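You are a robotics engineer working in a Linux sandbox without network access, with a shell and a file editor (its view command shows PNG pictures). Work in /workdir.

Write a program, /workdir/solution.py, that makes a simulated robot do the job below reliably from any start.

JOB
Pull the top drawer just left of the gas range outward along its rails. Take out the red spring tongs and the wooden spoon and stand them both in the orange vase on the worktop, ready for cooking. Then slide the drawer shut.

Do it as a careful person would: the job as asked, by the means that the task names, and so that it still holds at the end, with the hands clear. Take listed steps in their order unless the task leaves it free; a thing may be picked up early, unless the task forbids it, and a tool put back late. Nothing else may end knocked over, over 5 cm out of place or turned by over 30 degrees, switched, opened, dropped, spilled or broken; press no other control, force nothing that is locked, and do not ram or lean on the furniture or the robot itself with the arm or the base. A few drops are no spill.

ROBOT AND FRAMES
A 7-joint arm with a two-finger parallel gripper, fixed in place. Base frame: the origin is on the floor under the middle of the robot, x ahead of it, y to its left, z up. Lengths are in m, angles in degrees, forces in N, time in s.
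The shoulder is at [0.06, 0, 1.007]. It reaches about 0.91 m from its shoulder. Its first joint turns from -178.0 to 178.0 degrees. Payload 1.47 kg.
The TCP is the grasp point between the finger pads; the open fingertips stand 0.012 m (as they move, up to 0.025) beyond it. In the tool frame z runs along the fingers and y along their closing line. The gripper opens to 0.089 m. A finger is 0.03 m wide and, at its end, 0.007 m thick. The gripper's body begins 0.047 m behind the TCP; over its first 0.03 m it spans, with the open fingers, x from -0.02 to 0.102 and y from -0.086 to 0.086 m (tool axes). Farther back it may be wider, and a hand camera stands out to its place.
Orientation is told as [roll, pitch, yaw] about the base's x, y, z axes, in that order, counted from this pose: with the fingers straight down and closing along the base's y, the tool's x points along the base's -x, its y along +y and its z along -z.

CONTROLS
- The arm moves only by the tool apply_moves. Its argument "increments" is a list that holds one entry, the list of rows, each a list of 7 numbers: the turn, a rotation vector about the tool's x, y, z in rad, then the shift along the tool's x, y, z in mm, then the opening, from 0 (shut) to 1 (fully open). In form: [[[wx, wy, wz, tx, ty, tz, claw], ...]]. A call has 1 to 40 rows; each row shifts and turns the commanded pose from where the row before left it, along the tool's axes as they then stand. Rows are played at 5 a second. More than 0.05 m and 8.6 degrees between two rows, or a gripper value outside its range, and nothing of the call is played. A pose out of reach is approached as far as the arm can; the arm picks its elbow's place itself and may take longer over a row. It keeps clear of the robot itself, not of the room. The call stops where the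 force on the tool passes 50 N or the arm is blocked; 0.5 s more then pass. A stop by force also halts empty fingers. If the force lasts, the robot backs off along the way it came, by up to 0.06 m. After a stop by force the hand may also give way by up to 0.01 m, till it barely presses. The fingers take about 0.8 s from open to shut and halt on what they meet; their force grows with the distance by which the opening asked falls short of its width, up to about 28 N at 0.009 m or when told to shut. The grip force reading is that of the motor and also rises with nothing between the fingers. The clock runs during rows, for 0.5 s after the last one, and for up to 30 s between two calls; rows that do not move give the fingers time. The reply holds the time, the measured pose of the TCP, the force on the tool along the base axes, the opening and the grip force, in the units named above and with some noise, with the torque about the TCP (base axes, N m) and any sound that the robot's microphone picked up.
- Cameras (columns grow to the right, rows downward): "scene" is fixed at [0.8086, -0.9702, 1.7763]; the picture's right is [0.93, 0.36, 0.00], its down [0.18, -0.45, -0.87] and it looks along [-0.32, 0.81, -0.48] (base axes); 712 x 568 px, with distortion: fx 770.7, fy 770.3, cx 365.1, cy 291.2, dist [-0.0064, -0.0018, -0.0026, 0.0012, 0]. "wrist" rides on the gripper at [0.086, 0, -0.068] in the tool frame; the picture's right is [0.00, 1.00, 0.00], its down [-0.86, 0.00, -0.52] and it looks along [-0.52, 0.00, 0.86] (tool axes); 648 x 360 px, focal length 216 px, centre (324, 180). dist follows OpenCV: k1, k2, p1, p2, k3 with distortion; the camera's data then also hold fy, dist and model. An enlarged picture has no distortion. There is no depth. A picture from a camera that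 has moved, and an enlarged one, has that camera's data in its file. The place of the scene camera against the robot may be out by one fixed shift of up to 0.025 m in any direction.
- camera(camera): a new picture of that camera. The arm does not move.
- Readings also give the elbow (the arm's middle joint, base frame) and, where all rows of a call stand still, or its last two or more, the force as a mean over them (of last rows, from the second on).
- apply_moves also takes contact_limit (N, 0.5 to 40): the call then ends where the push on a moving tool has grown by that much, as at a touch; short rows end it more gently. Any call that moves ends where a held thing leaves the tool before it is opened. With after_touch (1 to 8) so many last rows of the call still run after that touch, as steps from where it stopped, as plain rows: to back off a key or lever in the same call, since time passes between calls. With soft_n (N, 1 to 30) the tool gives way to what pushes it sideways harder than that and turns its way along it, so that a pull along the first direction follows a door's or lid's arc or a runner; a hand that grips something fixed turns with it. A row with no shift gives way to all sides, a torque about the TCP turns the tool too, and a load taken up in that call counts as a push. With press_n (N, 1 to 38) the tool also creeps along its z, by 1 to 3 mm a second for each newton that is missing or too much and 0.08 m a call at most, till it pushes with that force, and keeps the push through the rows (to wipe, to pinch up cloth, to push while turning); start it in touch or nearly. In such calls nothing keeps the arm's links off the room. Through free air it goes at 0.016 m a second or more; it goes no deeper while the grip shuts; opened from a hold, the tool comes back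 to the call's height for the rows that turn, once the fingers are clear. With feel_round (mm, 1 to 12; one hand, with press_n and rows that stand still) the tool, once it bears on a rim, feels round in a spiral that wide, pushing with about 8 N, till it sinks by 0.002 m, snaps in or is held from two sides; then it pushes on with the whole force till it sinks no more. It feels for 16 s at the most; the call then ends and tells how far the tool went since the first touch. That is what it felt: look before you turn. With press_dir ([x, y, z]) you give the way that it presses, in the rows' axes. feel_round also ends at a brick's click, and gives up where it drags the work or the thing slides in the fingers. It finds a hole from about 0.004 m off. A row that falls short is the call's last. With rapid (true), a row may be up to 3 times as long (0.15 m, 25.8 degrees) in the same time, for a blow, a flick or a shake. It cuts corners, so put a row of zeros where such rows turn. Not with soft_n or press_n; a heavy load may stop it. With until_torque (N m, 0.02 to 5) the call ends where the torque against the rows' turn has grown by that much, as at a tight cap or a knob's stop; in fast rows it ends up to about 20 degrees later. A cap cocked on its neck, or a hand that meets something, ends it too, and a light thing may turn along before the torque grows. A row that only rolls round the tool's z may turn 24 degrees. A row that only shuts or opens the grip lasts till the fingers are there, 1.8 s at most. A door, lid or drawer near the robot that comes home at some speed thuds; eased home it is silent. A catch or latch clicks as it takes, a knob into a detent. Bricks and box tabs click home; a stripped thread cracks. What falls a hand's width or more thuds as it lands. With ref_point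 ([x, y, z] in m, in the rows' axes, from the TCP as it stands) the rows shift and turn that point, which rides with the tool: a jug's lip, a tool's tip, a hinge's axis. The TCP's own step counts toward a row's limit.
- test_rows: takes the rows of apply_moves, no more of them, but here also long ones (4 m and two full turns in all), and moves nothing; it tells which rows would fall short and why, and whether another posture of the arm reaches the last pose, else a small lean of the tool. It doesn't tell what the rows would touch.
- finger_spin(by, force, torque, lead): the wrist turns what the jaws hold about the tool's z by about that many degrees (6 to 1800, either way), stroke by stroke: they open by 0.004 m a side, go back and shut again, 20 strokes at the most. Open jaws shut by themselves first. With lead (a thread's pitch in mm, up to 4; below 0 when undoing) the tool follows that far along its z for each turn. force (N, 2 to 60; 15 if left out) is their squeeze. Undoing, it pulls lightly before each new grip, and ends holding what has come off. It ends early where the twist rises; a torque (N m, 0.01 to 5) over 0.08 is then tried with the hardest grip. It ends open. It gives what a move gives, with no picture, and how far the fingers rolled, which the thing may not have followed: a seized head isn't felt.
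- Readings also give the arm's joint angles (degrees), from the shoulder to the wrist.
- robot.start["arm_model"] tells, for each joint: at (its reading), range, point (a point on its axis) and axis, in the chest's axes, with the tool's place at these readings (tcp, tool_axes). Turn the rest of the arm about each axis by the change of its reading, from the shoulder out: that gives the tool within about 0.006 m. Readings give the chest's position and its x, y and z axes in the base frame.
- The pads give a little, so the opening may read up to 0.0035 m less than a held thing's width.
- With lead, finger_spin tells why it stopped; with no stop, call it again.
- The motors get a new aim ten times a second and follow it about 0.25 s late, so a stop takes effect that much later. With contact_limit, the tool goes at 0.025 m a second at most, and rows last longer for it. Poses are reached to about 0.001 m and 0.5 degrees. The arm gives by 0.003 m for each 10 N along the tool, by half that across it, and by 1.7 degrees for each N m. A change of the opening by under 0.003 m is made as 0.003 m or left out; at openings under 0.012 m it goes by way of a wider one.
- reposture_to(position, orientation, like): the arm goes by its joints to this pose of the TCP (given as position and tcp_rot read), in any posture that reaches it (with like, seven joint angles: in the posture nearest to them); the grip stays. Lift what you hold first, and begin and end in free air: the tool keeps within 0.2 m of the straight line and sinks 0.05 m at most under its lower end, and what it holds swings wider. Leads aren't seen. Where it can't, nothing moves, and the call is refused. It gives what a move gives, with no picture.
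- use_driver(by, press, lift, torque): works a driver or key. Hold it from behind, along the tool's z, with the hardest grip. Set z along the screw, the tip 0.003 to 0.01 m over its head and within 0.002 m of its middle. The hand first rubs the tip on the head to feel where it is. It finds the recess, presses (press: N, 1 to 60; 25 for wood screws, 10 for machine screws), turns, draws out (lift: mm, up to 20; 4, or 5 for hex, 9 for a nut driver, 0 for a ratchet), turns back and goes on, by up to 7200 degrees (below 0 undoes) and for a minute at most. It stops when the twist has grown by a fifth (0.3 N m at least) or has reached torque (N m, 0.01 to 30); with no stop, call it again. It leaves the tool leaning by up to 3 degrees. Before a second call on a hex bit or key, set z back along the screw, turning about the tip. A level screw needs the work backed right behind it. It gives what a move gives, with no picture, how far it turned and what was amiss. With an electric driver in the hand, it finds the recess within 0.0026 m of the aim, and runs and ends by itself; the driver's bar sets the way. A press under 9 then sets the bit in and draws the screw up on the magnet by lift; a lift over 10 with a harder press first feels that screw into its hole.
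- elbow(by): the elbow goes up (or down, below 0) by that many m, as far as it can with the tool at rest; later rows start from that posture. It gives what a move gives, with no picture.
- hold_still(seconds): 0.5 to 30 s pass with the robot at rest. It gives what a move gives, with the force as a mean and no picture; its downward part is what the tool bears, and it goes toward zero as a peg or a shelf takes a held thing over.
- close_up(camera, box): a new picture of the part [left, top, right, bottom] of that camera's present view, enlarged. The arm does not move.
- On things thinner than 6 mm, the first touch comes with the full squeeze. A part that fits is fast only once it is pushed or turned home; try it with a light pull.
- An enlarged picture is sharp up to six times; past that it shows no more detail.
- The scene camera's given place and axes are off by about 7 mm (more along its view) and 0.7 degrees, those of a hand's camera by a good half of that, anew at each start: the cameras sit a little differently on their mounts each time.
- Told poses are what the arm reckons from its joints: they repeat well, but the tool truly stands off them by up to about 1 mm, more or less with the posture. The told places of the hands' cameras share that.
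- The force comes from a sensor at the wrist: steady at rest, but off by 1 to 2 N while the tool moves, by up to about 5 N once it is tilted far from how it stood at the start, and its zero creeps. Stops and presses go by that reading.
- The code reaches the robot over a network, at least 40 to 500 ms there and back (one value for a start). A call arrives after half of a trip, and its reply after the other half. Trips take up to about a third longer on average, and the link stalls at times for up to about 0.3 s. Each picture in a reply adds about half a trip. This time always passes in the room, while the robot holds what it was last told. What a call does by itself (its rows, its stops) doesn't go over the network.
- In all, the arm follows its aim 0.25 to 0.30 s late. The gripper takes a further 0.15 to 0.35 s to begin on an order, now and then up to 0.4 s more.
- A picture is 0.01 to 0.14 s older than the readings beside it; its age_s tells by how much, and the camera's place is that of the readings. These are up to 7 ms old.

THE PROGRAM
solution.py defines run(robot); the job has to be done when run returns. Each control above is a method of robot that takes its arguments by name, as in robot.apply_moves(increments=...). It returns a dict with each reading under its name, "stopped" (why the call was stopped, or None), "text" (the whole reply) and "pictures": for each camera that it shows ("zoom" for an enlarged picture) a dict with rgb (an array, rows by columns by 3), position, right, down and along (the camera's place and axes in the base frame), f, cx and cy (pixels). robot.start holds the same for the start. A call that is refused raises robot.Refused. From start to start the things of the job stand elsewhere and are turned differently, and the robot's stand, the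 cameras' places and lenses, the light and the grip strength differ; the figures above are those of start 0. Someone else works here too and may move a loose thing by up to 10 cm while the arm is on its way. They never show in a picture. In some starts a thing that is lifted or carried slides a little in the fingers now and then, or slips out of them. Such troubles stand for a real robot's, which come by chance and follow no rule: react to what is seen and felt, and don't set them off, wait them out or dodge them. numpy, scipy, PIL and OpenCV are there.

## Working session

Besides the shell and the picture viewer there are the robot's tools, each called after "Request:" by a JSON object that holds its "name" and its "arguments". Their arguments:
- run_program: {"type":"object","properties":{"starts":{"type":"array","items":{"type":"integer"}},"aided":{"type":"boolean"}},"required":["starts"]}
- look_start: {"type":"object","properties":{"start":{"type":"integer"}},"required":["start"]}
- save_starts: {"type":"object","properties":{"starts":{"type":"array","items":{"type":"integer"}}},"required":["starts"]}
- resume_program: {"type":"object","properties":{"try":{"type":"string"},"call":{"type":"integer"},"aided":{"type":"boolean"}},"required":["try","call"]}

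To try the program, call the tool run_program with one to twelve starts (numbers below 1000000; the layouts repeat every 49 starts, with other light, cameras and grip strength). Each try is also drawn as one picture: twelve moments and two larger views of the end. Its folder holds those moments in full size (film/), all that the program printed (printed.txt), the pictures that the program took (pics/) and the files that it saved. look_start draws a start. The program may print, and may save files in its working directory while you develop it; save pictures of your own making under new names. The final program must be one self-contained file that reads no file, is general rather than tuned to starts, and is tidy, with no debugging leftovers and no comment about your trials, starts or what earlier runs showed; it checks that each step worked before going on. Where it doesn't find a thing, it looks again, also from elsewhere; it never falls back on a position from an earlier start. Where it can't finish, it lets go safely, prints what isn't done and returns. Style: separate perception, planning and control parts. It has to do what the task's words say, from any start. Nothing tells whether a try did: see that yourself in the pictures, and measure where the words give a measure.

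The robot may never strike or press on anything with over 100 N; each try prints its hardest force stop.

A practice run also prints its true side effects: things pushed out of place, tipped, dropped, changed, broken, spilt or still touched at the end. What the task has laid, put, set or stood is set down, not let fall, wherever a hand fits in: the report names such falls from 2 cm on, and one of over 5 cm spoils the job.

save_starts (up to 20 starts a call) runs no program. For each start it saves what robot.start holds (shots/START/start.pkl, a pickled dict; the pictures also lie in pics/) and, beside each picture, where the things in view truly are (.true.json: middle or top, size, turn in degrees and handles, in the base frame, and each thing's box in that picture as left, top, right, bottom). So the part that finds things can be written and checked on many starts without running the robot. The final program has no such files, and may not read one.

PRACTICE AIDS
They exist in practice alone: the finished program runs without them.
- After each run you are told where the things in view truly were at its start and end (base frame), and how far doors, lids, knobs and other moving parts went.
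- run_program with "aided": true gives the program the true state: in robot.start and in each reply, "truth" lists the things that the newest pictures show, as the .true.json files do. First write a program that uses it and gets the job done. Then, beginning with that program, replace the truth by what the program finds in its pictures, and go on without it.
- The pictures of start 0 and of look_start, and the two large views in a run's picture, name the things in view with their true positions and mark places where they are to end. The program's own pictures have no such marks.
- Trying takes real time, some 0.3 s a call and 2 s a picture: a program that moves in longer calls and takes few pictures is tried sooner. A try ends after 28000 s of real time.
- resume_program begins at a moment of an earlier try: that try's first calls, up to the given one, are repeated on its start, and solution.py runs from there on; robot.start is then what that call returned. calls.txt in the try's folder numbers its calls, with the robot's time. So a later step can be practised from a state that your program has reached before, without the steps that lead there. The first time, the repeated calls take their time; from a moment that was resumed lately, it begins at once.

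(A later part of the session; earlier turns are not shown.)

```bash
cd /workdir && cat src/00_head.py src/10_geometry.py src/20_models.py src/30_view.py
```

```text
import warnings
from functools import lru_cache
from itertools import islice, product
from typing import NamedTuple

import cv2
import numpy as np
from scipy import ndimage, optimize
from scipy.spatial.transform import Rotation


# ======================================================================
# Geometry
# ======================================================================

UP = np.array([0.0, 0.0, 1.0])
FINGERS_DOWN = np.diag([-1.0, 1.0, -1.0])
FAR = 0.12


class Trouble(Exception):
    """A step of the job could not be done."""


class Mishap(Exception):
    """Something did not go as planned; the step can be tried again."""


def unit(vector):
    vector = np.asarray(vector, float)
    return vector / np.linalg.norm(vector, axis=-1, keepdims=True)


def turn(rotation_vector):
    return Rotation.from_rotvec(rotation_vector).as_matrix()


def turn_between(first, second):
    """Rotation vector, in base axes, that carries one set of axes into the other."""
    return Rotation.from_matrix(second @ first.T).as_rotvec()


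def heading(angle):
    return np.array([np.cos(angle), np.sin(angle), 0.0])


def tool_axes(z, x):
    """Axes with the fingers along z and the camera side as near to x as can be."""
    z = unit(z)
    x = unit(np.asarray(x, float) - z * (z @ x))
    return np.column_stack([x, np.cross(z, x), z])


class Pose(NamedTuple):
    p: np.ndarray
    R: np.ndarray

    def shifted(self, shift):
        return Pose(self.p + shift, self.R)

    def backed(self, distance):
        return Pose(self.p - distance * self.R[:, 2], self.R)

    def to_base(self, points):
        return np.asarray(points) @ self.R.T + self.p

    def to_local(self, points):
        return (np.asarray(points) - self.p) @ self.R

    def carry(self, pose):
        """A pose that is told in this frame, told in the base frame."""
        return Pose(self.to_base(pose.p), self.R @ pose.R)

    def inverse(self):
        return Pose(-self.p @ self.R, self.R.T)

    def place(self, spheres):
        return np.column_stack([self.to_base(spheres[:, :3]), spheres[:, 3]])


def stacked(poses):
    """The positions and the axes of a list of poses, or of a list of such lists, as two arrays."""
    parts = poses if isinstance(poses[0], Pose) else [stacked(path) for path in poses]
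    return np.array([part[0] for part in parts]), np.array([part[1] for part in parts])


def between(first, second, count):
    """Evenly spaced poses after the first, up to and including the second."""
    shares = np.arange(1, count + 1) / count
    turns = turn(shares[:, None] * turn_between(first.R, second.R))
    return [Pose(first.p + share * (second.p - first.p), rotation @ first.R)
            for share, rotation in zip(shares, turns)]


def subdivide(poses, step=0.03, angle=8.0):
    """The same path with no step longer than the given shift and turn."""
    path = [poses[0]]
    for first, second in zip(poses, poses[1:]):
        length = np.linalg.norm(second.p - first.p) / step
        swing = np.degrees(np.linalg.norm(turn_between(first.R, second.R))) / angle
        path += between(first, second, int(max(1, np.ceil(max(length, swing) - 1e-6))))
    return path


def beads(start, end, radius, spacing=0.9):
    """Spheres, as rows of x, y, z and radius, that fill a rod."""
    start, end = np.asarray(start, float), np.asarray(end, float)
    count = int(np.ceil(np.linalg.norm(end - start) / (spacing * radius))) + 1
    return np.column_stack([np.linspace(start, end, count), np.full(count, radius)])


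def box_gaps(points, boxes):
    """Signed distance from each point to the nearest box, up to FAR; boxes are (low, high) corners."""
    nearest = np.full(points.shape[:-1], FAR, np.float32)
    axes = [np.ascontiguousarray(points[..., i], np.float32) for i in range(3)]
    least, most = np.array([(axis.min() - FAR, axis.max() + FAR) for axis in axes]).T
    for low, high in np.asarray(boxes, np.float32):
        if (low > most).any() or (high < least).any():
            continue
        x, y, z = (np.maximum(low[i] - axes[i], axes[i] - high[i]) for i in range(3))
        inside = np.minimum(np.maximum(np.maximum(x, y), z), 0)
        outside = np.sqrt(np.maximum(x, 0) ** 2 + np.maximum(y, 0) ** 2 + np.maximum(z, 0) ** 2)
        np.minimum(nearest, inside + outside, out=nearest)
    return nearest


def sphere_gaps(points, others, radii):
    """Distance from each point to the nearest of the other spheres."""
    points, others = points.astype(np.float32), others.astype(np.float32)
    squares = ((points ** 2).sum(-1)[..., :, None] + (others ** 2).sum(-1)[..., None, :]
               - 2 * points @ np.swapaxes(others, -1, -2))
    return (np.sqrt(np.maximum(squares, 0)) - radii.astype(np.float32)).min(-1)


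# ======================================================================
# Models of the robot and the kitchen
# ======================================================================

FULL_OPENING = 0.089
WRIST_REACH = 0.645
CAMERA_PLACE = np.array([0.086, 0.0, -0.068])

# Shapes of the links, from the shoulder, with all joints at zero.
LINK_SHAPES = [
    beads((0, 0, -0.23), (0, 0, -0.11), 0.058),
    beads((0, 0, -0.06), (0, 0, 0), 0.058),
    np.vstack([beads((0, 0.07, 0), (0, 0.07, 0.12), 0.055), beads((0, 0.02, 0.14), (0, 0, 0.17), 0.055)]),
    beads((0.01, 0.01, 0.22), (0.052, 0.02, 0.293), 0.057),
    np.vstack([beads((0.052, -0.06, 0.293), (-0.025, -0.05, 0.37), 0.053),
               beads((-0.025, -0.02, 0.40), (-0.025, 0, 0.46), 0.050)]),
    np.vstack([beads((-0.025, 0, 0.49), (-0.025, -0.02, 0.53), 0.044),
               beads((-0.025, -0.045, 0.56), (-0.025, -0.055, 0.635), 0.044)]),
    np.vstack([beads((-0.025, 0, 0.635), (-0.06, 0, 0.645), 0.046),
               beads((-0.101, 0, 0.625), (-0.101, 0, 0.71), 0.044)]),
]
STAND_BOXES = [((-0.145, -0.125, 0.69), (0.158, 0.211, 0.742)), ((-0.09, -0.09, 0.0), (0.09, 0.09, 0.70))]
ARM_COLUMN = np.array([0.06, 0.0, 0.066])
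MAST = np.vstack([beads((-0.094, 0.17, 0.75), (-0.094, 0.17, 1.48), 0.034),
                  beads((-0.085, 0.115, 1.525), (-0.065, 0.215, 1.525), 0.06)])


def fingertip_reach(width):
    """How far the fingertips stand beyond the TCP at this opening."""
    return np.sqrt(0.055 ** 2 - (width / 2 - 0.009) ** 2) - 0.0295


@lru_cache(maxsize=None)
def hand_shape(width):
    """The gripper and its camera as spheres in the tool frame."""
    half, tip = width / 2, fingertip_reach(width)
    swing = np.arcsin((half - 0.009) / 0.055) + np.radians(21)
    parts = [beads((0, -0.026, -0.072), (0, 0.026, -0.072), 0.029),
             beads((0, -0.017, -0.10), (0, 0.017, -0.10), 0.038),
             beads((0, -0.008, -0.135), (0, 0.008, -0.135), 0.042),
             beads((-0.041, 0, -0.088), (-0.041, 0, -0.104), 0.023),
             beads((0.045, 0, -0.108), (0.075, 0, -0.086), 0.011, 1.5),
             [[0.091, 0, -0.077, 0.022], [0, -0.052, -0.163, 0.013]]]
    for side in (-1, 1):
        for x in (-0.01, 0.01):
            parts.append(beads((x, side * (half + 0.0035), tip - 0.005),
                               (x, side * (half + 0.007), tip - 0.034), 0.005, 2.0))
        parts.append([[0, side * (half + 0.012), tip - 0.045, 0.012],
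                      [0, side * (half + 0.024), tip - 0.060, 0.011],
                      [0, side * (0.035 + 0.0515 * np.sin(swing)), 0.0515 * np.cos(swing) - 0.091, 0.010]])
    return np.vstack(parts)


class Arm:
    """Kinematics; every method takes many postures at once, in radians."""

    def __init__(self, start):
        model = start["arm_model"]
        chest = Pose(np.array(start["chest position"]), np.array(start["chest axes"]).T)
        self.limits = np.radians(model["range"])
        self._define(chest.to_base(model["point"]), unit(np.array(model["axis"]) @ chest.R.T),
                     Pose(chest.to_base(model["tcp"]), chest.R @ np.array(model["tool_axes"]).T))
        upright = -np.radians(model["at"])[None]
        points, axes, tcp, frame = self._chain(upright)[:4]
        self._define(points[0], axes[0], Pose(tcp[0], frame[0]))
        self.shoulder = self.points[0]
        self.radii = np.concatenate([shape[:, 3] for shape in LINK_SHAPES])
        self.link_of = np.concatenate([np.full(len(shape), i) for i, shape in enumerate(LINK_SHAPES)])

    def _define(self, points, axes, tool):
        self.points, self.axes, self.tool = points, axes, tool
        self.cross = np.array([np.cross(np.eye(3), axis) for axis in axes])
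        self.cross2 = self.cross @ self.cross

    def _chain(self, q):
        rotation, shift = np.broadcast_to(np.eye(3), (len(q), 3, 3)), np.zeros((len(q), 3))
        points, axes, links = [], [], []
        sines, versines = np.sin(q)[..., None, None], 1 - np.cos(q)[..., None, None]
        for i in range(7):
            links.append((rotation, shift))
            points.append(rotation @ self.points[i] + shift)
            axes.append(rotation @ self.axes[i])
            rotation = rotation @ (np.eye(3) + sines[:, i] * self.cross[i] + versines[:, i] * self.cross2[i])
            shift = points[i] - rotation @ self.points[i]
        return np.stack(points, 1), np.stack(axes, 1), rotation @ self.tool.p + shift, rotation @ self.tool.R, links

    def tool_at(self, q):
        return self._chain(np.atleast_2d(q))[2:4]

    def pose_at(self, q):
        tcp, frame = self.tool_at(q)
        return Pose(tcp[0], frame[0])

    def shape_at(self, q):
        """Centres of the links' spheres, with the tool's position and axes."""
        _, _, tcp, frame, links = self._chain(q)
        centres = [(shape[:, :3] + self.shoulder) @ rotation.transpose(0, 2, 1) + shift[:, None]
                   for shape, (rotation, shift) in zip(LINK_SHAPES, links)]
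        return np.concatenate(centres, 1), tcp, frame

    def may_reach(self, pose):
        """A quick test that rules out poses which would put the wrist too far from the shoulder."""
        wrist, shoulder = self.tool.to_local(self.points[5]), pose.to_local(self.shoulder)
        return np.hypot(np.hypot(*shoulder[:2]) - np.hypot(*wrist[:2]), shoulder[2] - wrist[2]) < WRIST_REACH

    def margin(self, q):
        """Distance to the nearest joint limit."""
        return np.minimum(q - self.limits[:, 0], self.limits[:, 1] - q).min(-1)

    def solve(self, p, R, q, rounds, margin=0.0):
        """Least-motion inverse kinematics from the postures q; also tells which ones arrived."""
        q = np.array(q, float)
        for round_ in range(rounds + 1):
            points, axes, tcp, frame, _ = self._chain(q)
            twist = 0.5 * np.cross(frame, np.broadcast_to(R, frame.shape), axis=1).sum(2)
            facing = np.einsum("...ij,...ij->...", frame, R) > 1
            twist[~facing] = unit(twist[~facing] + 1e-6)
            error = np.concatenate([p - tcp, 0.3 * twist], 1)
            size = np.linalg.norm(error, axis=1)
            if round_ == rounds or size.max() < 2e-4:
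                return q, size < 1.5e-3
            jacobian = np.concatenate([np.cross(axes, tcp[:, None] - points), 0.3 * axes], 2)
            normal = jacobian.transpose(0, 2, 1) @ jacobian + 5e-5 * np.eye(6)
            change = (jacobian @ np.linalg.solve(normal, error[..., None]))[..., 0]
            change *= np.minimum(1, 0.5 / (np.abs(change).max(1, keepdims=True) + 1e-9))
            q = np.clip(q + change, self.limits[:, 0] + margin, self.limits[:, 1] - margin)

    def track(self, p, R, q):
        """The postures that the arm takes along tool paths p[path, step], and where it keeps up."""
        postures, kept = [], []
        for step in range(p.shape[1]):
            reached, arrived = self.solve(p[:, step], R[:, step], q, 3)
            kept.append(arrived & (np.abs(reached - q).max(1) < 0.45))
            postures.append(reached)
            q = reached
        return np.stack(postures, 1), np.stack(kept, 1)


# The kitchen's furniture is told in its own axes: u into the worktop, v to the left and z up,
# from the point on the floor under the middle of the shut drawer's handle.
WORKTOP_Z = 0.914
WORKTOP_EDGE_U = 0.008
WORKTOP_END_V = -0.213
BAR_Z, BAR_RADIUS, BAR_HALF = 0.788, 0.006, 0.096
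FRONT_U, FRONT_TOP_Z, FRONT_HALF = (0.030, 0.049), 0.870, 0.212
TRAY_U, TRAY_HALF, TRAY_FLOOR_Z, TRAY_TOP_Z = 0.064, 0.168, 0.732, 0.838
DRAWER_TRAVEL = 0.40

FURNITURE = {
    "cupboards": ((0.030, -0.22, 0.0), (0.70, 0.90, 0.70)),
    "neighbouring drawer": ((0.030, 0.185, 0.0), (0.70, 0.90, 0.89)),
    "worktop": ((0.008, -0.215, 0.880), (0.70, 1.50, 0.914)),
    "door handles": ((-0.010, 0.14, 0.48), (0.04, 0.29, 0.70)),
    "gloves over the edge": ((-0.060, 0.31, 0.77), (0.20, 0.62, 0.945)),
    "side run of cupboards": ((-1.60, 0.80, 0.0), (0.70, 1.50, 0.96)),
    "range": ((-0.020, -1.00, 0.0), (0.70, -0.215, 0.955)),
    "oven handle": ((-0.095, -1.00, 0.72), (0.0, -0.225, 0.82)),
    "burner knobs": ((-0.060, -1.00, 0.82), (0.0, -0.28, 0.91)),
    "back guard": ((0.540, -1.00, 0.9), (0.70, -0.215, 1.22)),
    "wall": ((0.650, -1.00, 0.9), (0.90, 1.50, 2.4)),
    "kettle": ((0.440, 0.40, 0.9), (0.66, 0.70, 1.21)),
    "wall cupboards": ((0.333, -0.22, 1.370), (0.70, 1.50, 2.4)),
    "wall cupboard handles": ((0.295, 0.18, 1.40), (0.34, 0.70, 1.65)),
    "hood": ((0.110, -1.00, 1.455), (0.70, -0.20, 2.4)),
}
DRAWER_PARTS = {
    "bar": [((-BAR_RADIUS, -BAR_HALF, BAR_Z - BAR_RADIUS), (BAR_RADIUS, BAR_HALF, BAR_Z + BAR_RADIUS))],
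    "front": [((FRONT_U[0], -FRONT_HALF, 0.71), (FRONT_U[1], FRONT_HALF, FRONT_TOP_Z))],
    "walls": [((FRONT_U[1], -0.181, 0.72), (TRAY_U, 0.181, TRAY_TOP_Z)),
              ((FRONT_U[1], TRAY_HALF, 0.72), (0.58, 0.181, TRAY_TOP_Z)),
              ((FRONT_U[1], -0.181, 0.72), (0.58, -TRAY_HALF, TRAY_TOP_Z))],
    "floor": [((FRONT_U[1], -0.181, 0.715), (0.58, 0.181, TRAY_FLOOR_Z))],
}

VASE_HEIGHT = 0.171
VASE_TOP_Z = WORKTOP_Z + VASE_HEIGHT
VASE_PROFILE = np.array([(0.0, 0.037), (0.02, 0.050), (0.04, 0.059), (0.06, 0.0625), (0.08, 0.058), (0.10, 0.0485),
                         (0.12, 0.039), (0.138, 0.034), (0.155, 0.037), (0.171, 0.042)])
VASE_NECK_Z, VASE_FLOOR_Z = WORKTOP_Z + 0.138, WORKTOP_Z + 0.005


class Kind(NamedTuple):
    """A utensil, told from its thin end: x runs toward its head and z is up as it lies."""
    name: str
    length: float
    rest: float
    balance: float
    shape: np.ndarray


TONGS_SPLAY = 0.108


def tongs_spread(x):
    """How far each arm of the open tongs stands from their middle."""
    return 0.0035 + TONGS_SPLAY * x


def tongs_shape():
    parts = [[[0.008, 0, 0, 0.008], [0.0225, 0, 0, 0.011]]]
    for side, (first, last, half) in product((-1, 1), ((0.04, 0.228, 0.006), (0.238, 0.276, 0.011))):
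        parts += [beads((first, side * tongs_spread(first), z), (last, side * tongs_spread(last), z), 0.004, 4.0)
                  for z in (-half, half)]
    return np.vstack(parts)


SPOON = Kind("wooden spoon", 0.299, 0.007, 0.18, np.vstack(
    [beads((0.006, 0, 0), (0.22, 0, 0), 0.006, 2.0)]
    + [[0.257 + 0.034 * np.cos(angle), 0.016 * np.sin(angle), 0.001, 0.008] for angle in np.arange(12) * np.pi / 6]))
TONGS = Kind("tongs", 0.281, 0.015, 0.13, tongs_shape())
TURNER = Kind("turner", 0.327, 0.010, 0.15, np.vstack(
    [beads((0.01, 0, 0), (0.115, 0, 0), 0.010, 1.5), beads((0.125, 0, 0.002), (0.23, 0, 0.002), 0.006, 2.5)]
    + [beads((0.24, y, -0.002), (0.32, y, -0.002), 0.008, 2.5) for y in (-0.03, -0.01, 0.01, 0.03)]))


class Thing(NamedTuple):
    """A utensil that lies on the drawer's floor or on the worktop."""
    kind: Kind
    pose: Pose

    @classmethod
    def lying(cls, kind, middle, angle, level):
        axes = turn(angle * UP)
        return cls(kind, Pose(np.array([middle[0], middle[1], level + kind.rest]) - kind.length / 2 * axes[:, 0], axes))

    @property
    def level(self):
        return self.pose.p[2] - self.kind.rest

    @property
    def support(self):
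        return "worktop" if self.level > TRAY_TOP_Z else "floor"

    @property
    def ends(self):
        return self.pose.to_base([(0, 0, 0), (self.kind.length, 0, 0)])

    @property
    def spheres(self):
        return self.pose.place(self.kind.shape)


class Kitchen:
    """Where the furniture stands, how far the drawer is out and what else is in the way."""

    def __init__(self, origin, angle):
        self.pull = 0.0
        self.vase = None
        self.leaning = None
        self.loose = {}
        self.place(origin, angle)

    def place(self, origin, angle):
        self.angle = angle
        self.u, self.v = heading(angle), heading(angle + np.pi / 2)
        self.frame = Pose(np.array([origin[0], origin[1], 0.0]), np.column_stack([self.u, self.v, UP]))

    def at(self, u, v, z):
        return self.frame.to_base([u, v, z])

    def vase_gaps(self, points):
        """Distance to the vase, taken as solid."""
        out = np.linalg.norm(points[..., :2] - self.vase[:2], axis=-1)
        height = points[..., 2] - WORKTOP_Z
        levels = np.linspace(0, VASE_HEIGHT, 10)
        radii = np.interp(levels, *VASE_PROFILE.T)
        gaps = np.hypot(np.maximum(out[..., None] - radii, 0), height[..., None] - levels).min(-1)
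        return np.where(height < VASE_HEIGHT, np.minimum(gaps, out - np.interp(height, *VASE_PROFILE.T)), gaps)

    def gaps(self, points, pull=None, ignore=()):
        """Distance from points[posture, sphere] to the nearest thing that is not to be touched."""
        local = self.frame.to_local(points)
        gaps = box_gaps(local, [box for name, box in FURNITURE.items() if name not in ignore])
        local[..., 0] += np.reshape(self.pull if pull is None else pull, (-1, 1))
        boxes = [box for name, part in DRAWER_PARTS.items() if name not in ignore for box in part]
        gaps = np.minimum(gaps, box_gaps(local, boxes))
        if self.vase is not None and "vase" not in ignore:
            near = np.linalg.norm(points[..., :2] - self.vase[:2], axis=-1) < 0.17
            gaps[near] = np.minimum(gaps[near], self.vase_gaps(points[near]))
        for name, spheres in self.loose.items():
            if name not in ignore:
                near = ((points > spheres[:, :3].min(0) - 0.07) & (points < spheres[:, :3].max(0) + 0.07)).all(-1)
                gaps[near] = np.minimum(gaps[near], sphere_gaps(points[near], spheres[:, :3], spheres[:, 3]))
        return gaps


# ======================================================================
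# Perception: pictures
# ======================================================================

class View:
    """A picture with its camera."""

    def __init__(self, picture, width=None):
        self.rgb = np.asarray(picture["rgb"])
        axes = np.column_stack([picture["right"], picture["down"], picture["along"]])
        self.camera = Pose(np.array(picture["position"], float), Rotation.from_matrix(axes).as_matrix())
        self.focal = np.array([picture["f"], picture.get("fy", picture["f"])], float)
        self.centre = np.array([picture["cx"], picture["cy"]], float) - 0.5
        self.dist = np.array(picture.get("dist", np.zeros(5)), float)
        self.size = np.array(self.rgb.shape[1::-1])
        self.open = np.ones(self.rgb.shape[:2], bool) if width is None else open_pixels(width)

    def project(self, points):
        """Pixels of the points; those behind the camera land far outside the picture."""
        local = self.camera.to_local(points)
        flat = local[..., :2] / np.maximum(local[..., 2:], 1e-4)
        if self.dist.any():
            k1, k2, p1, p2, k3 = self.dist
            x, y = np.moveaxis(np.clip(flat, -2, 2), -1, 0)
            square = x * x + y * y
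            scale = 1 + square * (k1 + square * (k2 + square * k3))
            flat = np.stack([x * scale + 2 * p1 * x * y + p2 * (square + 2 * x * x),
                             y * scale + 2 * p2 * x * y + p1 * (square + 2 * y * y)], -1)
        return np.where(local[..., 2:] > 1e-3, flat * self.focal + self.centre, -1e4)

    def rays(self, pixels):
        flat = (np.asarray(pixels, float) - self.centre) / self.focal
        if self.dist.any():
            flat = cv2.undistortPoints(flat.reshape(-1, 1, 2), np.eye(3), self.dist).reshape(flat.shape)
        return unit(np.concatenate([flat, np.ones_like(flat[..., :1])], -1) @ self.camera.R.T)

    def on_level(self, pixels, z):
        """Where the pixels' rays meet a level plane."""
        rays = self.rays(pixels)
        return self.camera.p + rays * (z - self.camera.p[2]) / np.minimum(rays[..., 2:], -1e-3)

    def sample(self, image, points):
        """The image's values at the points, and which points the picture shows."""
        pixels = self.project(points)
        shown = ((pixels >= 0) & (pixels <= self.size - 1)).all(-1)
        pixels = np.clip(pixels, 0, self.size - 1.001)
        x, y = np.moveaxis(pixels.astype(int), -1, 0)
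        a, b = np.moveaxis(pixels % 1, -1, 0).reshape(2, *x.shape, *[1] * (image.ndim - 2))
        values = ((image[y, x] * (1 - a) + image[y, x + 1] * a) * (1 - b)
                  + (image[y + 1, x] * (1 - a) + image[y + 1, x + 1] * a) * b)
        return values, shown & self.open[y, x]


WRIST_AXES = np.array([[0.0, -0.856, -0.517], [1.0, 0.0, 0.0], [0.0, -0.517, 0.856]])
WRIST_FOCAL, WRIST_SIZE = 216.0, (648, 360)


def wrist_pixels(points):
    """Where points told in the tool frame lie in the hand camera's picture, and how deep."""
    local = (points - CAMERA_PLACE) @ WRIST_AXES
    depth = np.maximum(local[..., 2], 1e-4)
    return WRIST_FOCAL * local[..., :2] / depth[..., None] + np.array(WRIST_SIZE) / 2, depth


def open_pixels(width):
    """The part of the hand camera's picture that the gripper does not cover."""
    covered = np.zeros(WRIST_SIZE[::-1], np.uint8)
    half, tip = width / 2, fingertip_reach(width)
    for side in (-1, 1):
        for ys, zs in (((half - 0.003, half + 0.017), (tip + 0.005, tip - 0.045)),
                       ((half - 0.003, half + 0.04), (tip - 0.033, tip - 0.07))):
            corners = np.array([(x, side * y, z) for x in (-0.017, 0.019) for y in ys for z in zs])
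            cv2.fillConvexPoly(covered, cv2.convexHull(wrist_pixels(corners)[0].astype(np.int32)), 1)
    covered[-14:] = 1
    return covered == 0


def shown_share(pose, points, open_):
    """How many of the points the hand camera would show with the tool at this pose."""
    pixels = wrist_pixels(pose.to_local(points))[0]
    inside = ((pixels > 8) & (pixels < np.array(WRIST_SIZE) - 8)).all(1)
    x, y = pixels[inside].astype(int).T
    return open_[y, x].sum() / len(points)
```

```bash
cd /workdir && cat src/40_motion.py src/42_views.py src/45_drawer_plans.py
```

```text
# ======================================================================
# Planning: clear postures and ways
# ======================================================================

ARM_CLEARANCE = 0.012
JOINT_MARGIN = np.radians(7)


class Visit(NamedTuple):
    """The tool's way from free air to a place and away again, with the postures at both ends."""
    first: np.ndarray
    way_in: list
    way_out: list
    last: np.ndarray
    cost: float


class Motion:
    """Finds postures and ways that keep the arm, the hand and its load clear of everything."""

    def __init__(self, arm, kitchen):
        self.arm, self.kitchen = arm, kitchen
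        self.random = np.random.default_rng(0)

    def hand_gaps(self, p, R, shape, pull=None, ignore=()):
        """Clearance of a shape that rides with the tool, for each of the tool's poses."""
        points = shape[:, :3] @ R.transpose(0, 2, 1) + p[:, None]
        return (self.kitchen.gaps(points, pull, ignore) - shape[:, 3]).min(1)

    def path_gap(self, path, shape, pull=None, ignore=()):
        return self.hand_gaps(*stacked(path), shape, pull, ignore).min()

    def arm_gaps(self, q, shape, pull=None):
        """Clearance of the links from the room, and of the links and the hand from the robot itself."""
        arm = self.arm
        centres, p, R = arm.shape_at(q)
        link, radii = arm.link_of, arm.radii
        hand = shape[:, :3] @ R.transpose(0, 2, 1) + p[:, None]
        moving = link >= 2
        room = (self.kitchen.gaps(centres[:, moving], pull) - radii[moving]).min(1)
        points = np.concatenate([centres[:, moving], hand], 1)
        sizes = np.concatenate([radii[moving], shape[:, 3]])
        stand = np.minimum(box_gaps(points, STAND_BOXES), sphere_gaps(points, MAST[:, :3], MAST[:, 3]))
        gaps = [room, (stand - sizes).min(1)]
        for outer, inner in ((link >= 3, link == 0), (link >= 5, link <= 2)):
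            gaps.append((sphere_gaps(centres[:, outer], centres[:, inner], radii[inner]) - radii[outer]).min(1))
        gaps.append((sphere_gaps(hand, centres[:, link <= 4], radii[link <= 4]) - shape[:, 3]).min(1))
        gaps.append((sphere_gaps(hand, centres[:, link == 5], radii[link == 5]) - shape[:, 3]).min(1) + 0.02)
        return np.min(gaps, 0)

    def postures(self, p, R, count):
        """Several postures for each of the poses, with the index of the pose that each one reaches."""
        index = np.repeat(np.arange(len(p)), count)
        wrist = p - 0.25 * R[:, :, 2] - self.arm.shoulder
        seeds = self.random.uniform(-1, 1, (len(index), 7)) * [1.5, 0.8, 1.5, 0.5, 2.6, 1.2, 2.4]
        seeds += [0, 0, 0, 1.9, 0, 0.7, 0]
        seeds[:, 0] += np.arctan2(wrist[:, 1], wrist[:, 0])[index]
        seeds = np.clip(seeds, *self.arm.limits.T)
        q, arrived = self.arm.solve(p[index], R[index], seeds, 25, JOINT_MARGIN * 1.5)
        return q[arrived], index[arrived]

    def follow(self, q, p, R, shape, pull=None):
        """Postures along tool paths, and each step's clearance (negative where the arm cannot follow)."""
        postures, kept = self.arm.track(p, R, q)
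        kept = np.logical_and.accumulate(kept & (self.arm.margin(postures) > JOINT_MARGIN), 1)
        gaps = np.full(kept.shape, -1.0)
        if kept.any():
            pulls = None if pull is None else np.broadcast_to(pull, kept.shape)[kept]
            gaps[kept] = self.arm_gaps(postures[kept], shape, pulls)
        return postures, gaps

    def options(self, paths, shape, pull=None, count=16):
        """Ways for the arm to follow tool paths of equal length: path index, postures and clearances."""
        p, R = stacked(paths)
        q, index = self.postures(p[:, 0], R[:, 0], count)
        if len(q) == 0:
            return index, np.zeros((0, p.shape[1], 7)), np.zeros((0, p.shape[1]))
        pulls = None if pull is None else np.broadcast_to(pull, p.shape[:2])[index]
        return (index, *self.follow(q, p[index], R[index], shape, pulls))

    def strain(self, postures, gaps):
        """A cost for tight clearances, joints near their limits and fast swings along a path."""
        swing = np.abs(np.diff(postures, axis=1, prepend=postures[:, :1])).max((1, 2))
        return (40 * np.maximum(0.045 - gaps.min(1), 0)
                + 3 * np.maximum(0.45 - self.arm.margin(postures).min(1), 0)
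                + 4 * np.maximum(swing - 0.2, 0)
                + 0.5 * np.maximum(np.abs(postures[..., 1]).max(1) - 1.0, 0))

    def visits(self, ways_in, ways_out, shape_in, shape_out, costs, count):
        """The cheapest ways for the arm to come in along a path and leave along its partner."""
        index, postures, gaps = self.options(ways_in, shape_in, count=count)
        good = gaps.min(1, initial=1) > ARM_CLEARANCE
        if not good.any():
            return []
        index, postures, gaps = index[good], postures[good], gaps[good]
        p, R = stacked(ways_out)
        leaving, leaving_gaps = self.follow(postures[:, -1], p[index], R[index], shape_out)
        total = np.asarray(costs)[index] + self.strain(np.concatenate([postures, leaving], 1),
                                                       np.concatenate([gaps, leaving_gaps], 1))
        return [Visit(postures[k, 0], ways_in[index[k]], ways_out[index[k]], leaving[k, -1], total[k])
                for k in np.argsort(total) if leaving_gaps[k].min() > ARM_CLEARANCE]

    def free(self, q, shape, clearance):
        """Whether each posture is clear enough to pass through."""
        p, R = self.arm.tool_at(q)
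        return (self.hand_gaps(p, R, shape) > clearance) & (self.arm_gaps(q, shape) > ARM_CLEARANCE)

    def route(self, start, goal, shape, clearance=0.02):
        """Corner postures of a clear way through the joints, or None."""
        ends = np.array([start, goal])
        end_gaps = self.hand_gaps(*self.arm.tool_at(ends), shape)
        end_arm_gaps = self.arm_gaps(ends, shape)

        def clear(first, second):
            q = np.linspace(first, second, int(np.abs(second - first).max() / 0.04) + 2)
            slack = 0.04 * np.abs(q[:, None] - ends).max(2) - 0.002
            hand_needs = np.minimum(clearance, (end_gaps + slack).min(1))
            arm_needs = np.minimum(ARM_CLEARANCE + 0.008, (end_arm_gaps + slack).min(1))
            for part in (slice(2, None, 5), slice(None)):
                if len(q[part]) and not (
                        (self.hand_gaps(*self.arm.tool_at(q[part]), shape) > hand_needs[part]).all()
                        and (self.arm_gaps(q[part], shape) > arm_needs[part]).all()):
                    return False
            return True

        if clear(start, goal):
            return [start, goal]
        corners = self._grow_trees(start, goal, shape, clearance, clear)
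        if corners is None:
            return None
        for _ in range(25):
            i, j = sorted(self.random.choice(len(corners) - 1, 2, replace=len(corners) < 3))
            first = corners[i] + self.random.random() * (corners[i + 1] - corners[i])
            second = corners[j] + self.random.random() * (corners[j + 1] - corners[j])
            if i < j and clear(first, second):
                corners = corners[:i + 1] + [first, second] + corners[j + 1:]
        way = [0]
        while way[-1] < len(corners) - 1:
            way.append(next(j for j in range(len(corners) - 1, way[-1], -1)
                            if j == way[-1] + 1 or clear(corners[way[-1]], corners[j])))
        return [corners[i] for i in way]

    def _grow_trees(self, start, goal, shape, clearance, clear):
        """Joins two postures by growing a tree of clear moves from each."""
        low, high = (self.arm.limits + [JOINT_MARGIN, -JOINT_MARGIN]).T
        shares = self.random.random((900, 1))
        spread = np.linspace(0.25, 1.2, 900)[:, None]
        samples = np.clip(start + shares * (goal - start) + spread * self.random.normal(size=(900, 7)), low, high)
        samples = samples[self.free(samples, shape, clearance) & (self.arm.tool_at(samples)[0][:, 2] > 0.8)]
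        trees = [[[start]], [[goal]]]
        for number, sample in enumerate(samples[:250]):
            side = number % 2
            branch = min(trees[side], key=lambda way: np.linalg.norm(way[-1] - sample))
            reach = sample - branch[-1]
            node = branch[-1] + reach * min(1, 0.8 / np.abs(reach).max())
            if not clear(branch[-1], node):
                continue
            trees[side].append(branch + [node])
            other = min(trees[1 - side], key=lambda way: np.linalg.norm(way[-1] - node))
            if clear(node, other[-1]):
                way = branch + [node] + other[::-1]
                return way[::-1] if side else way
        return None


def plan_view(motion, now, eyes, points, shape, width=FULL_OPENING):
    """A way to a posture in which the hand camera shows the points from one of the places, or None."""
    aim = unit([-0.36, 0, 1])
    aim_axes, open_ = tool_axes(aim, [1, 0, 0]), open_pixels(width)
    poses, costs = [], []
    for rank, eye in enumerate(eyes):
        sight = tool_axes(points.mean(0) - eye, [1, 0.01, 0.02])
        for roll in np.radians(np.arange(0, 360, 30)):
            axes = sight @ turn(roll * UP) @ aim_axes.T
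            pose = Pose(eye - axes @ CAMERA_PLACE, axes)
            if motion.path_gap([pose], shape) > 0.03:
                poses.append([pose])
                costs.append(8 * (1 - shown_share(pose, points, open_)) + 0.1 * rank)
    if not poses:
        return None
    index, postures, gaps = motion.options(poses, shape, count=8)
    if len(index) == 0:
        return None
    costs = (np.array(costs)[index] + motion.strain(postures, gaps)
             + 0.25 * np.linalg.norm(postures[:, 0] - now, axis=1))
    for k in [k for k in np.argsort(costs) if gaps[k, 0] > ARM_CLEARANCE + 0.008][:4]:
        way = motion.route(now, postures[k, 0], shape)
        if way:
            return way
    return None


# ======================================================================
# Planning: the drawer
# ======================================================================

BAR_OPENING = 0.036
FRONT_OPENING = 0.046


class Slide(NamedTuple):
    """A grip on the drawer, the posture to approach it from and how far it slides the drawer."""
    posture: np.ndarray
    grip: Pose
    opening: float
    goal: float


def widest_pull(kitchen, spare):
    """How far the drawer can come out before it nears the robot's stand."""
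    pulls = np.arange(0, DRAWER_TRAVEL, 0.002)
    board = [(FRONT_U[0], v, 0.73) for v in np.linspace(-FRONT_HALF, FRONT_HALF, 107)]
    bar = [(-BAR_RADIUS, v, BAR_Z) for v in np.linspace(-BAR_HALF, BAR_HALF, 20)]
    points = kitchen.frame.to_base(board + bar) - pulls[:, None, None] * kitchen.u
    column = np.linalg.norm(points[..., :2] - ARM_COLUMN[:2], axis=-1) - ARM_COLUMN[2]
    gaps = np.minimum(box_gaps(points, STAND_BOXES), column).min(1)
    return pulls[np.logical_and.accumulate(gaps > spare)].max(initial=0)


def bar_grips(kitchen):
    """Grips on the handle of the shut drawer: tilted over the bar, square to it or at a slant."""
    grips = []
    for tilt, side in product(np.radians([42, 55, 70]), (-1, 1)):
        square = tool_axes(np.sin(tilt) * kitchen.u - np.cos(tilt) * UP, side * kitchen.v)
        for slant, along in ((0, -0.025), (0, 0.025), (20, 0), (-20, 0), (-40, 0)):
            place = kitchen.at(0, along, BAR_Z) - (0.009 if slant == 0 else 0.010) * square[:, 2]
            grips.append(Pose(place, square @ turn([0, np.radians(slant), 0])))
    return grips


def front_grips(kitchen):
    """Grips from above on the front board of the shut drawer."""
    return [Pose(kitchen.at(np.mean(FRONT_U), along, FRONT_TOP_Z - 0.002),
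                 tool_axes(np.sin(lean) * kitchen.v - np.cos(lean) * UP, side * kitchen.v))
            for along in np.linspace(-0.16, 0.16, 5) for side in (-1, 1) for lean in np.radians([-25, 0, 25])]


def plan_slide(motion, now, grips, opening, goal, touched):
    """Among the grips, the one that slides the drawer farthest toward the goal, or None."""
    kitchen, shape = motion.kitchen, hand_shape(opening)
    start = kitchen.pull
    pulls = np.linspace(start, goal, int(np.ceil(abs(goal - start) / 0.02)) + 1)
    backs = [0.07, 0.045, 0.02]
    all_pulls = np.concatenate([np.full(len(backs), start), pulls])
    paths = [[grip.shifted(-start * kitchen.u).backed(back) for back in backs]
             + [grip.shifted(-pull * kitchen.u) for pull in pulls] for grip in grips]
    index, postures, gaps = motion.options(paths, shape, all_pulls)
    hand = np.array([motion.hand_gaps(*stacked(path), shape, all_pulls, touched) for path in paths])
    good = np.logical_and.accumulate((gaps > ARM_CLEARANCE) & (hand[index] > 0.001), 1)
    best = None
    for last in range(len(all_pulls) - 1, len(backs), -1):
        chosen = np.flatnonzero(good[:, last])
        if len(chosen) == 0:
            continue
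        leaving = [[paths[i][last].backed(back) for back in backs[::-1]] for i in index[chosen]]
        out, out_gaps = motion.follow(postures[chosen, last], *stacked(leaving), shape, all_pulls[last])
        costs = (motion.strain(np.concatenate([postures[chosen, :last + 1], out], 1),
                               np.concatenate([gaps[chosen, :last + 1], out_gaps], 1))
                 + 0.1 * np.linalg.norm(postures[chosen, 0] - now, axis=1)
                 + 12 * abs(all_pulls[last] - goal) + 1e3 * (out_gaps.min(1) < ARM_CLEARANCE))
        k = int(np.argmin(costs))
        if costs[k] < 1e3 and (best is None or costs[k] < best[0]):
            best = costs[k], Slide(postures[chosen[k], 0], paths[index[chosen[k]]][len(backs)], opening, all_pulls[last])
```

```bash
cd /workdir && cat src/47_utensil_plans.py
```

```text
# ======================================================================
# Planning: the utensils
# ======================================================================

FINGERTIP_GAP = 0.001
PLAIN_COST = 6.5


class Grip(NamedTuple):
    """The tool's pose in a lying utensil's frame, and the utensil's pose in the tool's frame once it is held."""
    tool: Pose
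    held: Pose
    opening: float
    width: float
    firm: bool
    cost: float

    def loaded_shape(self, kind):
        return np.vstack([hand_shape(self.width), self.held.place(kind.shape)])


class Move(NamedTuple):
    """Taking a utensil up and putting it down.

    With no place to be laid, it is stood in the vase; with no way to carry it, it is dragged.
    """
    grip: Grip
    pick: Visit
    carry: list
    put: Visit
    laid: Thing


def holds(kind, place):
    """Where the jaws can close at this place along a utensil: offset, angle, opening, width and firmness.

    The pads lie flat on one arm of the tongs, but meet both arms together only with their edges.
    """
    if kind is SPOON:
        return [(0.0, 0.0, 0.026, 0.012, True)] if place < 0.21 else []
    spread = tongs_spread(place)
    if spread < 0.013:
        return [(0.0, 0.0, 2 * spread + 0.02, 0.018, False)]
    return [(side * spread, side * TONGS_SPLAY, min(0.006 + spread, 0.024), 0.005, True) for side in (-1, 1)]


def utensil_grips(kind, places):
    """Grips from above: tilted along the utensil, rolled about it, and with the camera on either side."""
    grips = []
    for place, tilt, side, roll in product(places, np.radians([0, -10, 10, -20, 20, -30, 30, -42, 42]), (-1, 1),
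                                           np.radians([0, -12, 12, -24, 24])):
        for offset, angle, opening, width, firm in holds(kind, place):
            upright = tool_axes([-np.sin(tilt), 0, -np.cos(tilt)], [side, 0, 0])
            square, axes = turn(angle * UP) @ upright, turn(angle * UP) @ turn([roll, 0, 0]) @ upright
            corners = np.array([(x, y * (span / 2 + 0.007), fingertip_reach(span))
                                for x in (-0.015, 0.015) for y in (-1, 1) for span in (opening, width)]) @ axes.T
            depth = max(FINGERTIP_GAP - kind.rest - corners[:, 2].min(), 0.003) / -axes[2, 2]
            bite = (fingertip_reach(width) - depth) * np.cos(tilt) + 0.015 * abs(np.sin(tilt))
            if bite > 0.003:
                contact, lever = np.array([place, offset, 0]), abs(place - kind.balance)
                cost = (0.06 * tilt ** 2 / kind.rest + 4 * abs(roll) + 5 * lever + 30 * max(lever - 0.08, 0)
                        + 300 * max(0.006 - bite, 0) + 2 * (not firm))
                grips.append(Grip(Pose(contact - depth * axes[:, 2], axes),
                                  Pose(contact - depth * square[:, 2], square).inverse(), opening, width, firm, cost))
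    return sorted(grips, key=lambda grip: grip.cost)


def way_up(motion, thing, tool, shape, loaded):
    """A clear way from a grip on a lying utensil into free air, with its cost, or None.

    The tool rises a little, may then draw forward or aside and raise the near end, and climbs out.
    """
    kitchen = motion.kitchen
    ends = thing.ends
    far_end = ends[np.argmax(ends @ kitchen.u)]
    inward = -np.sign(kitchen.frame.to_local(tool.p)[1]) * kitchen.v
    choices = np.array(list(product((0.035, 0.016), (0, 0.03, 0.06, 0.09, 0.12, 0.16), (0, 0.025),
                                    np.radians((0, 18, 36) if loaded else (0,)), (0, 0.45, 1.0))))
    plainness = choices @ [-10, 3, 8, 1.0, 0.3] + 0.35
    rising, drawing, climbing = (np.clip((np.arange(13) - first) / count, 0, 1)[:, None]
                                 for first, count in ((0, 2), (2, 4), (6, 6)))
    top = WORKTOP_Z + (0.06 if loaded else 0.0)
    ignore = (thing.kind.name, thing.support)
    start_gap = min(motion.path_gap([tool], shape, ignore=ignore), 0.008)
    best = None
    for batch in np.array_split(np.argsort(plainness), len(choices) // 12):
        if best and best[1] < plainness[batch[0]]:
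            break
        rise, forward, aside, pitch, slant = choices[batch].T[..., None, None]
        turns = turn((drawing * pitch * kitchen.v).reshape(-1, 3)).reshape(len(batch), -1, 3, 3)
        climb = np.maximum(top - thing.level - rise, 0.06) * (1 if loaded else 0.7)
        p = (far_end + turns @ (tool.p - far_end) + rising * rise * UP
             + drawing * (aside * inward - forward * kitchen.u) + climbing * climb * (UP - slant * kitchen.u))
        R = turns @ tool.R
        gaps = motion.hand_gaps(p.reshape(-1, 3), R.reshape(-1, 3, 3), shape, ignore=ignore).reshape(len(batch), -1)
        needs = np.minimum(start_gap - 0.002 + 0.0015 * np.maximum(np.arange(13) - 3, 0), 0.007)
        needs[-1] = 0.02
        costs = plainness[batch] + 80 * np.maximum(0.02 - gaps[:, 4:].min(1), 0) + 1e3 * (gaps < needs).any(1)
        k = int(np.argmin(costs))
        if costs[k] < (best[1] if best else 1e3):
            best = [Pose(*pose) for pose in zip(p[k], R[k])], costs[k]
    return best


def grip_gap(motion, thing, grip):
    """Clearance of the open hand at a grip, or a negative number if it cannot get there."""
    kitchen, tool = motion.kitchen, thing.pose.carry(grip.tool)
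    if not motion.arm.may_reach(tool):
        return -1.0
    shape = hand_shape(grip.opening)
    points = tool.to_base(shape[:, :3])
    lowest = (points[:, 2] - shape[:, 3]).min() - thing.level
    own = (sphere_gaps(points, thing.spheres[:, :3], thing.spheres[:, 3]) - shape[:, 3]).min()
    if lowest < -0.002 or own < 0.001 or (points[shape[:, 2] < -0.03, 2] < thing.level + 0.03).any():
        return -1.0
    return (kitchen.gaps(points[None], ignore=(thing.kind.name, thing.support)) - shape[:, 3]).min()


def ground_visits(motion, thing, grip, taking):
    """Ways to take a lying utensil up, or to lay it down, with this grip."""
    gap = grip_gap(motion, thing, grip)
    if gap < 0.003:
        return []
    tool, empty, loaded = thing.pose.carry(grip.tool), hand_shape(grip.opening), grip.loaded_shape(thing.kind)
    empty_way = way_up(motion, thing, tool, empty, False)
    loaded_way = empty_way and way_up(motion, thing, tool, loaded, True)
    if not loaded_way:
        return []
    cost = 120 * max(0.012 - gap, 0) + empty_way[1] + loaded_way[1]
    if taking:
        return motion.visits([empty_way[0][::-1]], [loaded_way[0]], empty, loaded, [cost], 24)
    return motion.visits([loaded_way[0][::-1]], [empty_way[0]], loaded, empty, [cost], 24)


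def room_in_vase(kitchen, facing):
    """Where a utensil is to pass the vase's neck, and places on its floor for its foot, the best first.

    The first one leans away from the hand; the second one goes into the half of the neck that is left.
    """
    neck, floor = (np.array([*kitchen.vase[:2], z]) for z in (VASE_NECK_Z, VASE_FLOOR_Z))
    if kitchen.leaning is None:
        return neck + 0.008 * facing, [floor - 0.008 * facing, floor]
    free = -kitchen.leaning
    side = np.sign(np.cross(free, -facing)[2] + 1e-6)
    return neck + 0.013 * free, [floor + 0.022 * turn(angle * side * UP) @ free for angle in np.radians([60, -60, 100, -100])]


def standing_way(facing, entry_lean, neck, foot):
    """A utensil's poses from beside the vase's mouth, thin end first through its neck, to its floor."""
    entry, final = unit(UP + entry_lean), unit(neck - foot)

    def along(axis, reach):
        back = unit(axis * (axis @ facing) - facing)
        return Pose(neck + reach * axis, np.column_stack([axis, np.cross(back, axis), back]))

    hover = along(entry, (VASE_TOP_Z + 0.025 - VASE_NECK_Z) / entry[2])
    way = [hover.shifted(-back * facing) for back in (0.09, 0.06, 0.03)] + [hover, along(entry, 0.025), along(entry, -0.01)]
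    return way + [along(unit(entry + share * (final - entry)), -0.01 - share * (np.linalg.norm(neck - foot) - 0.01))
                  for share in (0.25, 0.5, 0.75, 1.0)]


HOVER_STEP = 3


def vase_visits(motion, kind, grip):
    """Ways to stand a held utensil in the vase, beside what stands there already."""
    kitchen = motion.kitchen
    hand, opened, loaded = hand_shape(grip.width), hand_shape(grip.opening), grip.loaded_shape(kind)
    outward = unit((kitchen.vase - motion.arm.shoulder) * [1, 1, 0])
    tool = grip.held.inverse()
    ways_in, ways_out, costs = [], [], []
    for swing, lean in product(np.radians(np.arange(-100, 101, 20)), (0.0, 0.25, 0.5)):
        facing = turn(swing * UP) @ outward
        neck, feet = room_in_vase(kitchen, facing)
        way = [pose.carry(tool) for pose in standing_way(facing, -lean * unit(outward + kitchen.u), neck, feet[0])]
        away = [way[-1].shifted(back * unit(0.3 * UP - facing)) for back in (0.0, 0.025, 0.05, 0.08, 0.11)]
        gap = min(motion.path_gap(way, hand), motion.path_gap(away, opened),
                  motion.path_gap(way, loaded, ignore=("vase", "worktop", *kitchen.loose)) - 0.01,
                  motion.path_gap(way[:HOVER_STEP + 1], loaded) + 0.002)
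        if gap > 0.003:
            ways_in.append(way)
            ways_out.append(away)
            costs.append(100 * max(0.012 - gap, 0) + 1.5 * lean + 0.3 * swing ** 2)
    return motion.visits(ways_in, ways_out, loaded, opened, costs, 6) if ways_in else []


def exposure(motion, way, kind, grip):
    """How far a carried utensil travels where neither the drawer nor the worktop would catch it."""
    kitchen = motion.kitchen
    q = np.concatenate([np.linspace(first, second, 8) for first, second in zip(way, way[1:])])
    p, R = motion.arm.tool_at(q)
    u, v, z = kitchen.frame.to_local(p + R @ grip.held.to_base([kind.balance, 0, 0])).T
    caught = (u > 0.1 - kitchen.pull) & (v > -0.16) & (v < np.where(u > 0.03, 0.3, 0.16)) & (z < 1.35)
    return (np.linalg.norm(np.diff([u, v, z]), axis=0) * ~caught[1:]).sum()


def best_move(motion, now, kind, choices, laid=None):
    """The cheapest of (grip, picks, puts) between which a clear way exists, or None."""
    pairs = [(grip.cost + pick.cost + put.cost + 0.6 * np.linalg.norm(pick.last - put.first)
              + 0.1 * np.linalg.norm(pick.first - now), grip, pick, put)
             for grip, picks, puts in choices for pick in picks[:12] for put in puts[:40]]
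    best = None
    for cost, grip, pick, put in sorted(pairs, key=lambda pair: pair[0])[:10]:
        if best and best[0] < cost:
            break
        carry = motion.route(pick.last, put.first, grip.loaded_shape(kind))
        if carry:
            detour = np.linalg.norm(np.diff(carry, axis=0), axis=1).sum() - np.linalg.norm(pick.last - put.first)
            cost += 0.6 * detour + 4 * exposure(motion, carry, kind, grip)
            if not best or cost < best[0]:
                best = cost, Move(grip, pick, carry, put, laid)
    return best


def lying_gap(kitchen, thing):
    spheres = thing.spheres
    return (kitchen.gaps(spheres[None, :, :3], ignore=(thing.kind.name, thing.support)) - spheres[:, 3]).min()


def places_in_front(kitchen, thing):
    """Places at the drawer's front to which a utensil can be dragged along its floor, the freest first."""
    if thing.support != "floor":
        return []
    straight = kitchen.angle + np.pi * (thing.pose.R[:, 0] @ kitchen.u < 0)
    middle = thing.ends.mean(0)
    places = []
    for aside in (0, -0.015, 0.015, -0.03, 0.03, 0.045):
        v = kitchen.frame.to_local(middle)[1] + aside
        goal = kitchen.at(TRAY_U + 0.02 + thing.kind.length / 2 - kitchen.pull, v, middle[2])
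        laid = Thing.lying(thing.kind, goal, straight, thing.level)
        gaps = [lying_gap(kitchen, Thing(thing.kind, pose)) for pose in between(thing.pose, laid.pose, 5)]
        gain = (middle - goal) @ kitchen.u + (abs(v - aside) > 0.11) * (abs(v - aside) - abs(v))
        if gain > 0.028 and min(gaps) > min(lying_gap(kitchen, thing), 0.006) - 0.002:
            places.append((4 * abs(aside) + 12 * max(abs(v) - 0.07, 0) + 40 * max(0.025 - gaps[-1], 0), laid))
    return sorted(places, key=lambda place: place[0])


def drag_move(motion, thing, grip, laid):
    """The cost and the move that drag a utensil along the drawer's floor, or None."""
    gap = min(grip_gap(motion, thing, grip), grip_gap(motion, laid, grip))
    if gap < 0.003:
        return None
    shape = hand_shape(grip.opening)
    first, last = thing.pose.carry(grip.tool), laid.pose.carry(grip.tool)
    drag = [first, *between(first, last, 7)]
    coming, going = way_up(motion, thing, first, shape, False), way_up(motion, laid, last, shape, False)
    if not (coming and going) or motion.path_gap(drag, shape, ignore=(thing.kind.name, "floor")) < 0.003:
        return None
    cost = 120 * max(0.012 - gap, 0) + coming[1] + going[1] + grip.cost
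    visits = motion.visits([coming[0][::-1]], [drag + going[0]], shape, shape, [cost], 24)
    if not visits:
        return None
    return visits[0].cost, Move(grip, visits[0]._replace(way_out=drag), None, visits[0]._replace(way_out=going[0]), laid)


def places_on_worktop(motion, thing):
    """Free places on the worktop to lay a utensil, the handiest first."""
    kitchen, kind = motion.kitchen, thing.kind
    along = thing.pose.R[:, 0]
    places = []
    for u, v, angle in product((0.05, 0.09, 0.13, 0.19, 0.25), np.arange(-0.15, 0.26, 0.05), np.arange(12) * np.pi / 6):
        laid = Thing.lying(kind, kitchen.at(u, v, 0), kitchen.angle + angle, WORKTOP_Z)
        foot, head = kitchen.frame.to_local(laid.ends)[:, 0]
        gap = lying_gap(kitchen, laid)
        if gap > 0.025 and head > 0.045 and foot > (-0.05 if kind is SPOON else 0.03):
            reach = np.linalg.norm(laid.ends.mean(0) - motion.arm.shoulder)
            places.append((8 * max(reach - 0.5, 0) + 0.4 * (1 - along @ laid.pose.R[:, 0]) + 25 * max(0.07 - gap, 0)
                           + 15 * max(0.03 - foot, 0), laid))
    return sorted(places, key=lambda place: place[0])


class UtensilPlanner:
    """Plans how one utensil gets into the vase: at once, or after it is laid where it can be gripped better."""

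    def __init__(self, motion, kind):
        self.motion, self.kind = motion, kind
        self.standing_grips = utensil_grips(kind, (0.19, 0.20) if kind is SPOON else (0.195, 0.215, 0.25))
        self.dragging_grips = utensil_grips(kind, np.arange(0.015, 0.26, 0.02))
        self.laying_grips = [grip for grip in self.dragging_grips if grip.firm]
        self.stands = {}

    def _stands(self, grip):
        key = tuple(np.round([*grip.held.p, *grip.held.R[:, 0]], 2))
        if key not in self.stands:
            self.stands[key] = vase_visits(self.motion, self.kind, grip)
        return self.stands[key]

    def _picks(self, thing, grips):
        """The grips that can take the utensil as it lies, each with its ways to do so."""
        for grip in grips:
            picks = ground_visits(self.motion, thing, grip, True)
            if picks:
                yield grip, picks

    def _standing_choices(self, thing, enough, grips):
        choices = ((grip, picks, self._stands(grip)) for grip, picks in self._picks(thing, grips))
        return list(islice((choice for choice in choices if choice[2]), enough))

    def direct(self, now, thing):
        """The cost and the move that stand the utensil in the vase, or None."""
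        return best_move(self.motion, now, self.kind, self._standing_choices(thing, 10, self.standing_grips))

    def _standing_cost(self, laid):
        """Roughly what it costs to stand the utensil in the vase once it lies at this place."""
        plain = [grip for grip in self.standing_grips if abs(grip.tool.R[1, 2]) < 0.1 and grip.cost < 3]
        return min((grip.cost + picks[0].cost + stands[0].cost
                    for grip, picks, stands in self._standing_choices(laid, 2, plain)), default=np.inf)

    def drag(self, thing):
        """The cost and the move that drag the utensil to the drawer's front, or None."""
        for _, laid in places_in_front(self.motion.kitchen, thing)[:2]:
            moves = filter(None, (drag_move(self.motion, thing, grip, laid) for grip in self.dragging_grips))
            move = min(islice(moves, 5), key=lambda move: move[0], default=None)
            if move:
                return move
        return None

    def relay(self, now, thing):
        """The cost and the move that lay the utensil on the worktop for a fresh grip, or None."""
        takes = list(islice(self._picks(thing, self.laying_grips), 6))
        if not takes:
            return None
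        moves = []
        for cost, laid in places_on_worktop(self.motion, thing):
            if all(grip_gap(self.motion, laid, grip) < 0.003 for grip, _ in takes):
                continue
            cost += self._standing_cost(laid)
            if cost == np.inf:
                continue
            choices = [(grip, picks, ground_visits(self.motion, laid, grip, False)) for grip, picks in takes]
            move = best_move(self.motion, now, self.kind, choices, laid)
            if move:
                moves.append((cost + move[0], move[1]))
                if len(moves) == 3:
                    break
        return min(moves, key=lambda move: move[0], default=None)

    def next_move(self, now, thing):
        """The plainest sure move: into the vase, else forward in the drawer, else onto the worktop."""
        direct = self.direct(now, thing)
        if direct and direct[0] < PLAIN_COST:
            return direct[1]
        drag = self.drag(thing)
        if drag and not (direct and direct[0] < drag[0] + 2):
            return drag[1]
        relay = self.relay(now, thing) if thing.support == "floor" or not direct else None
        return min(filter(None, (direct, relay)), key=lambda option: option[0], default=(0, None))[1]
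```

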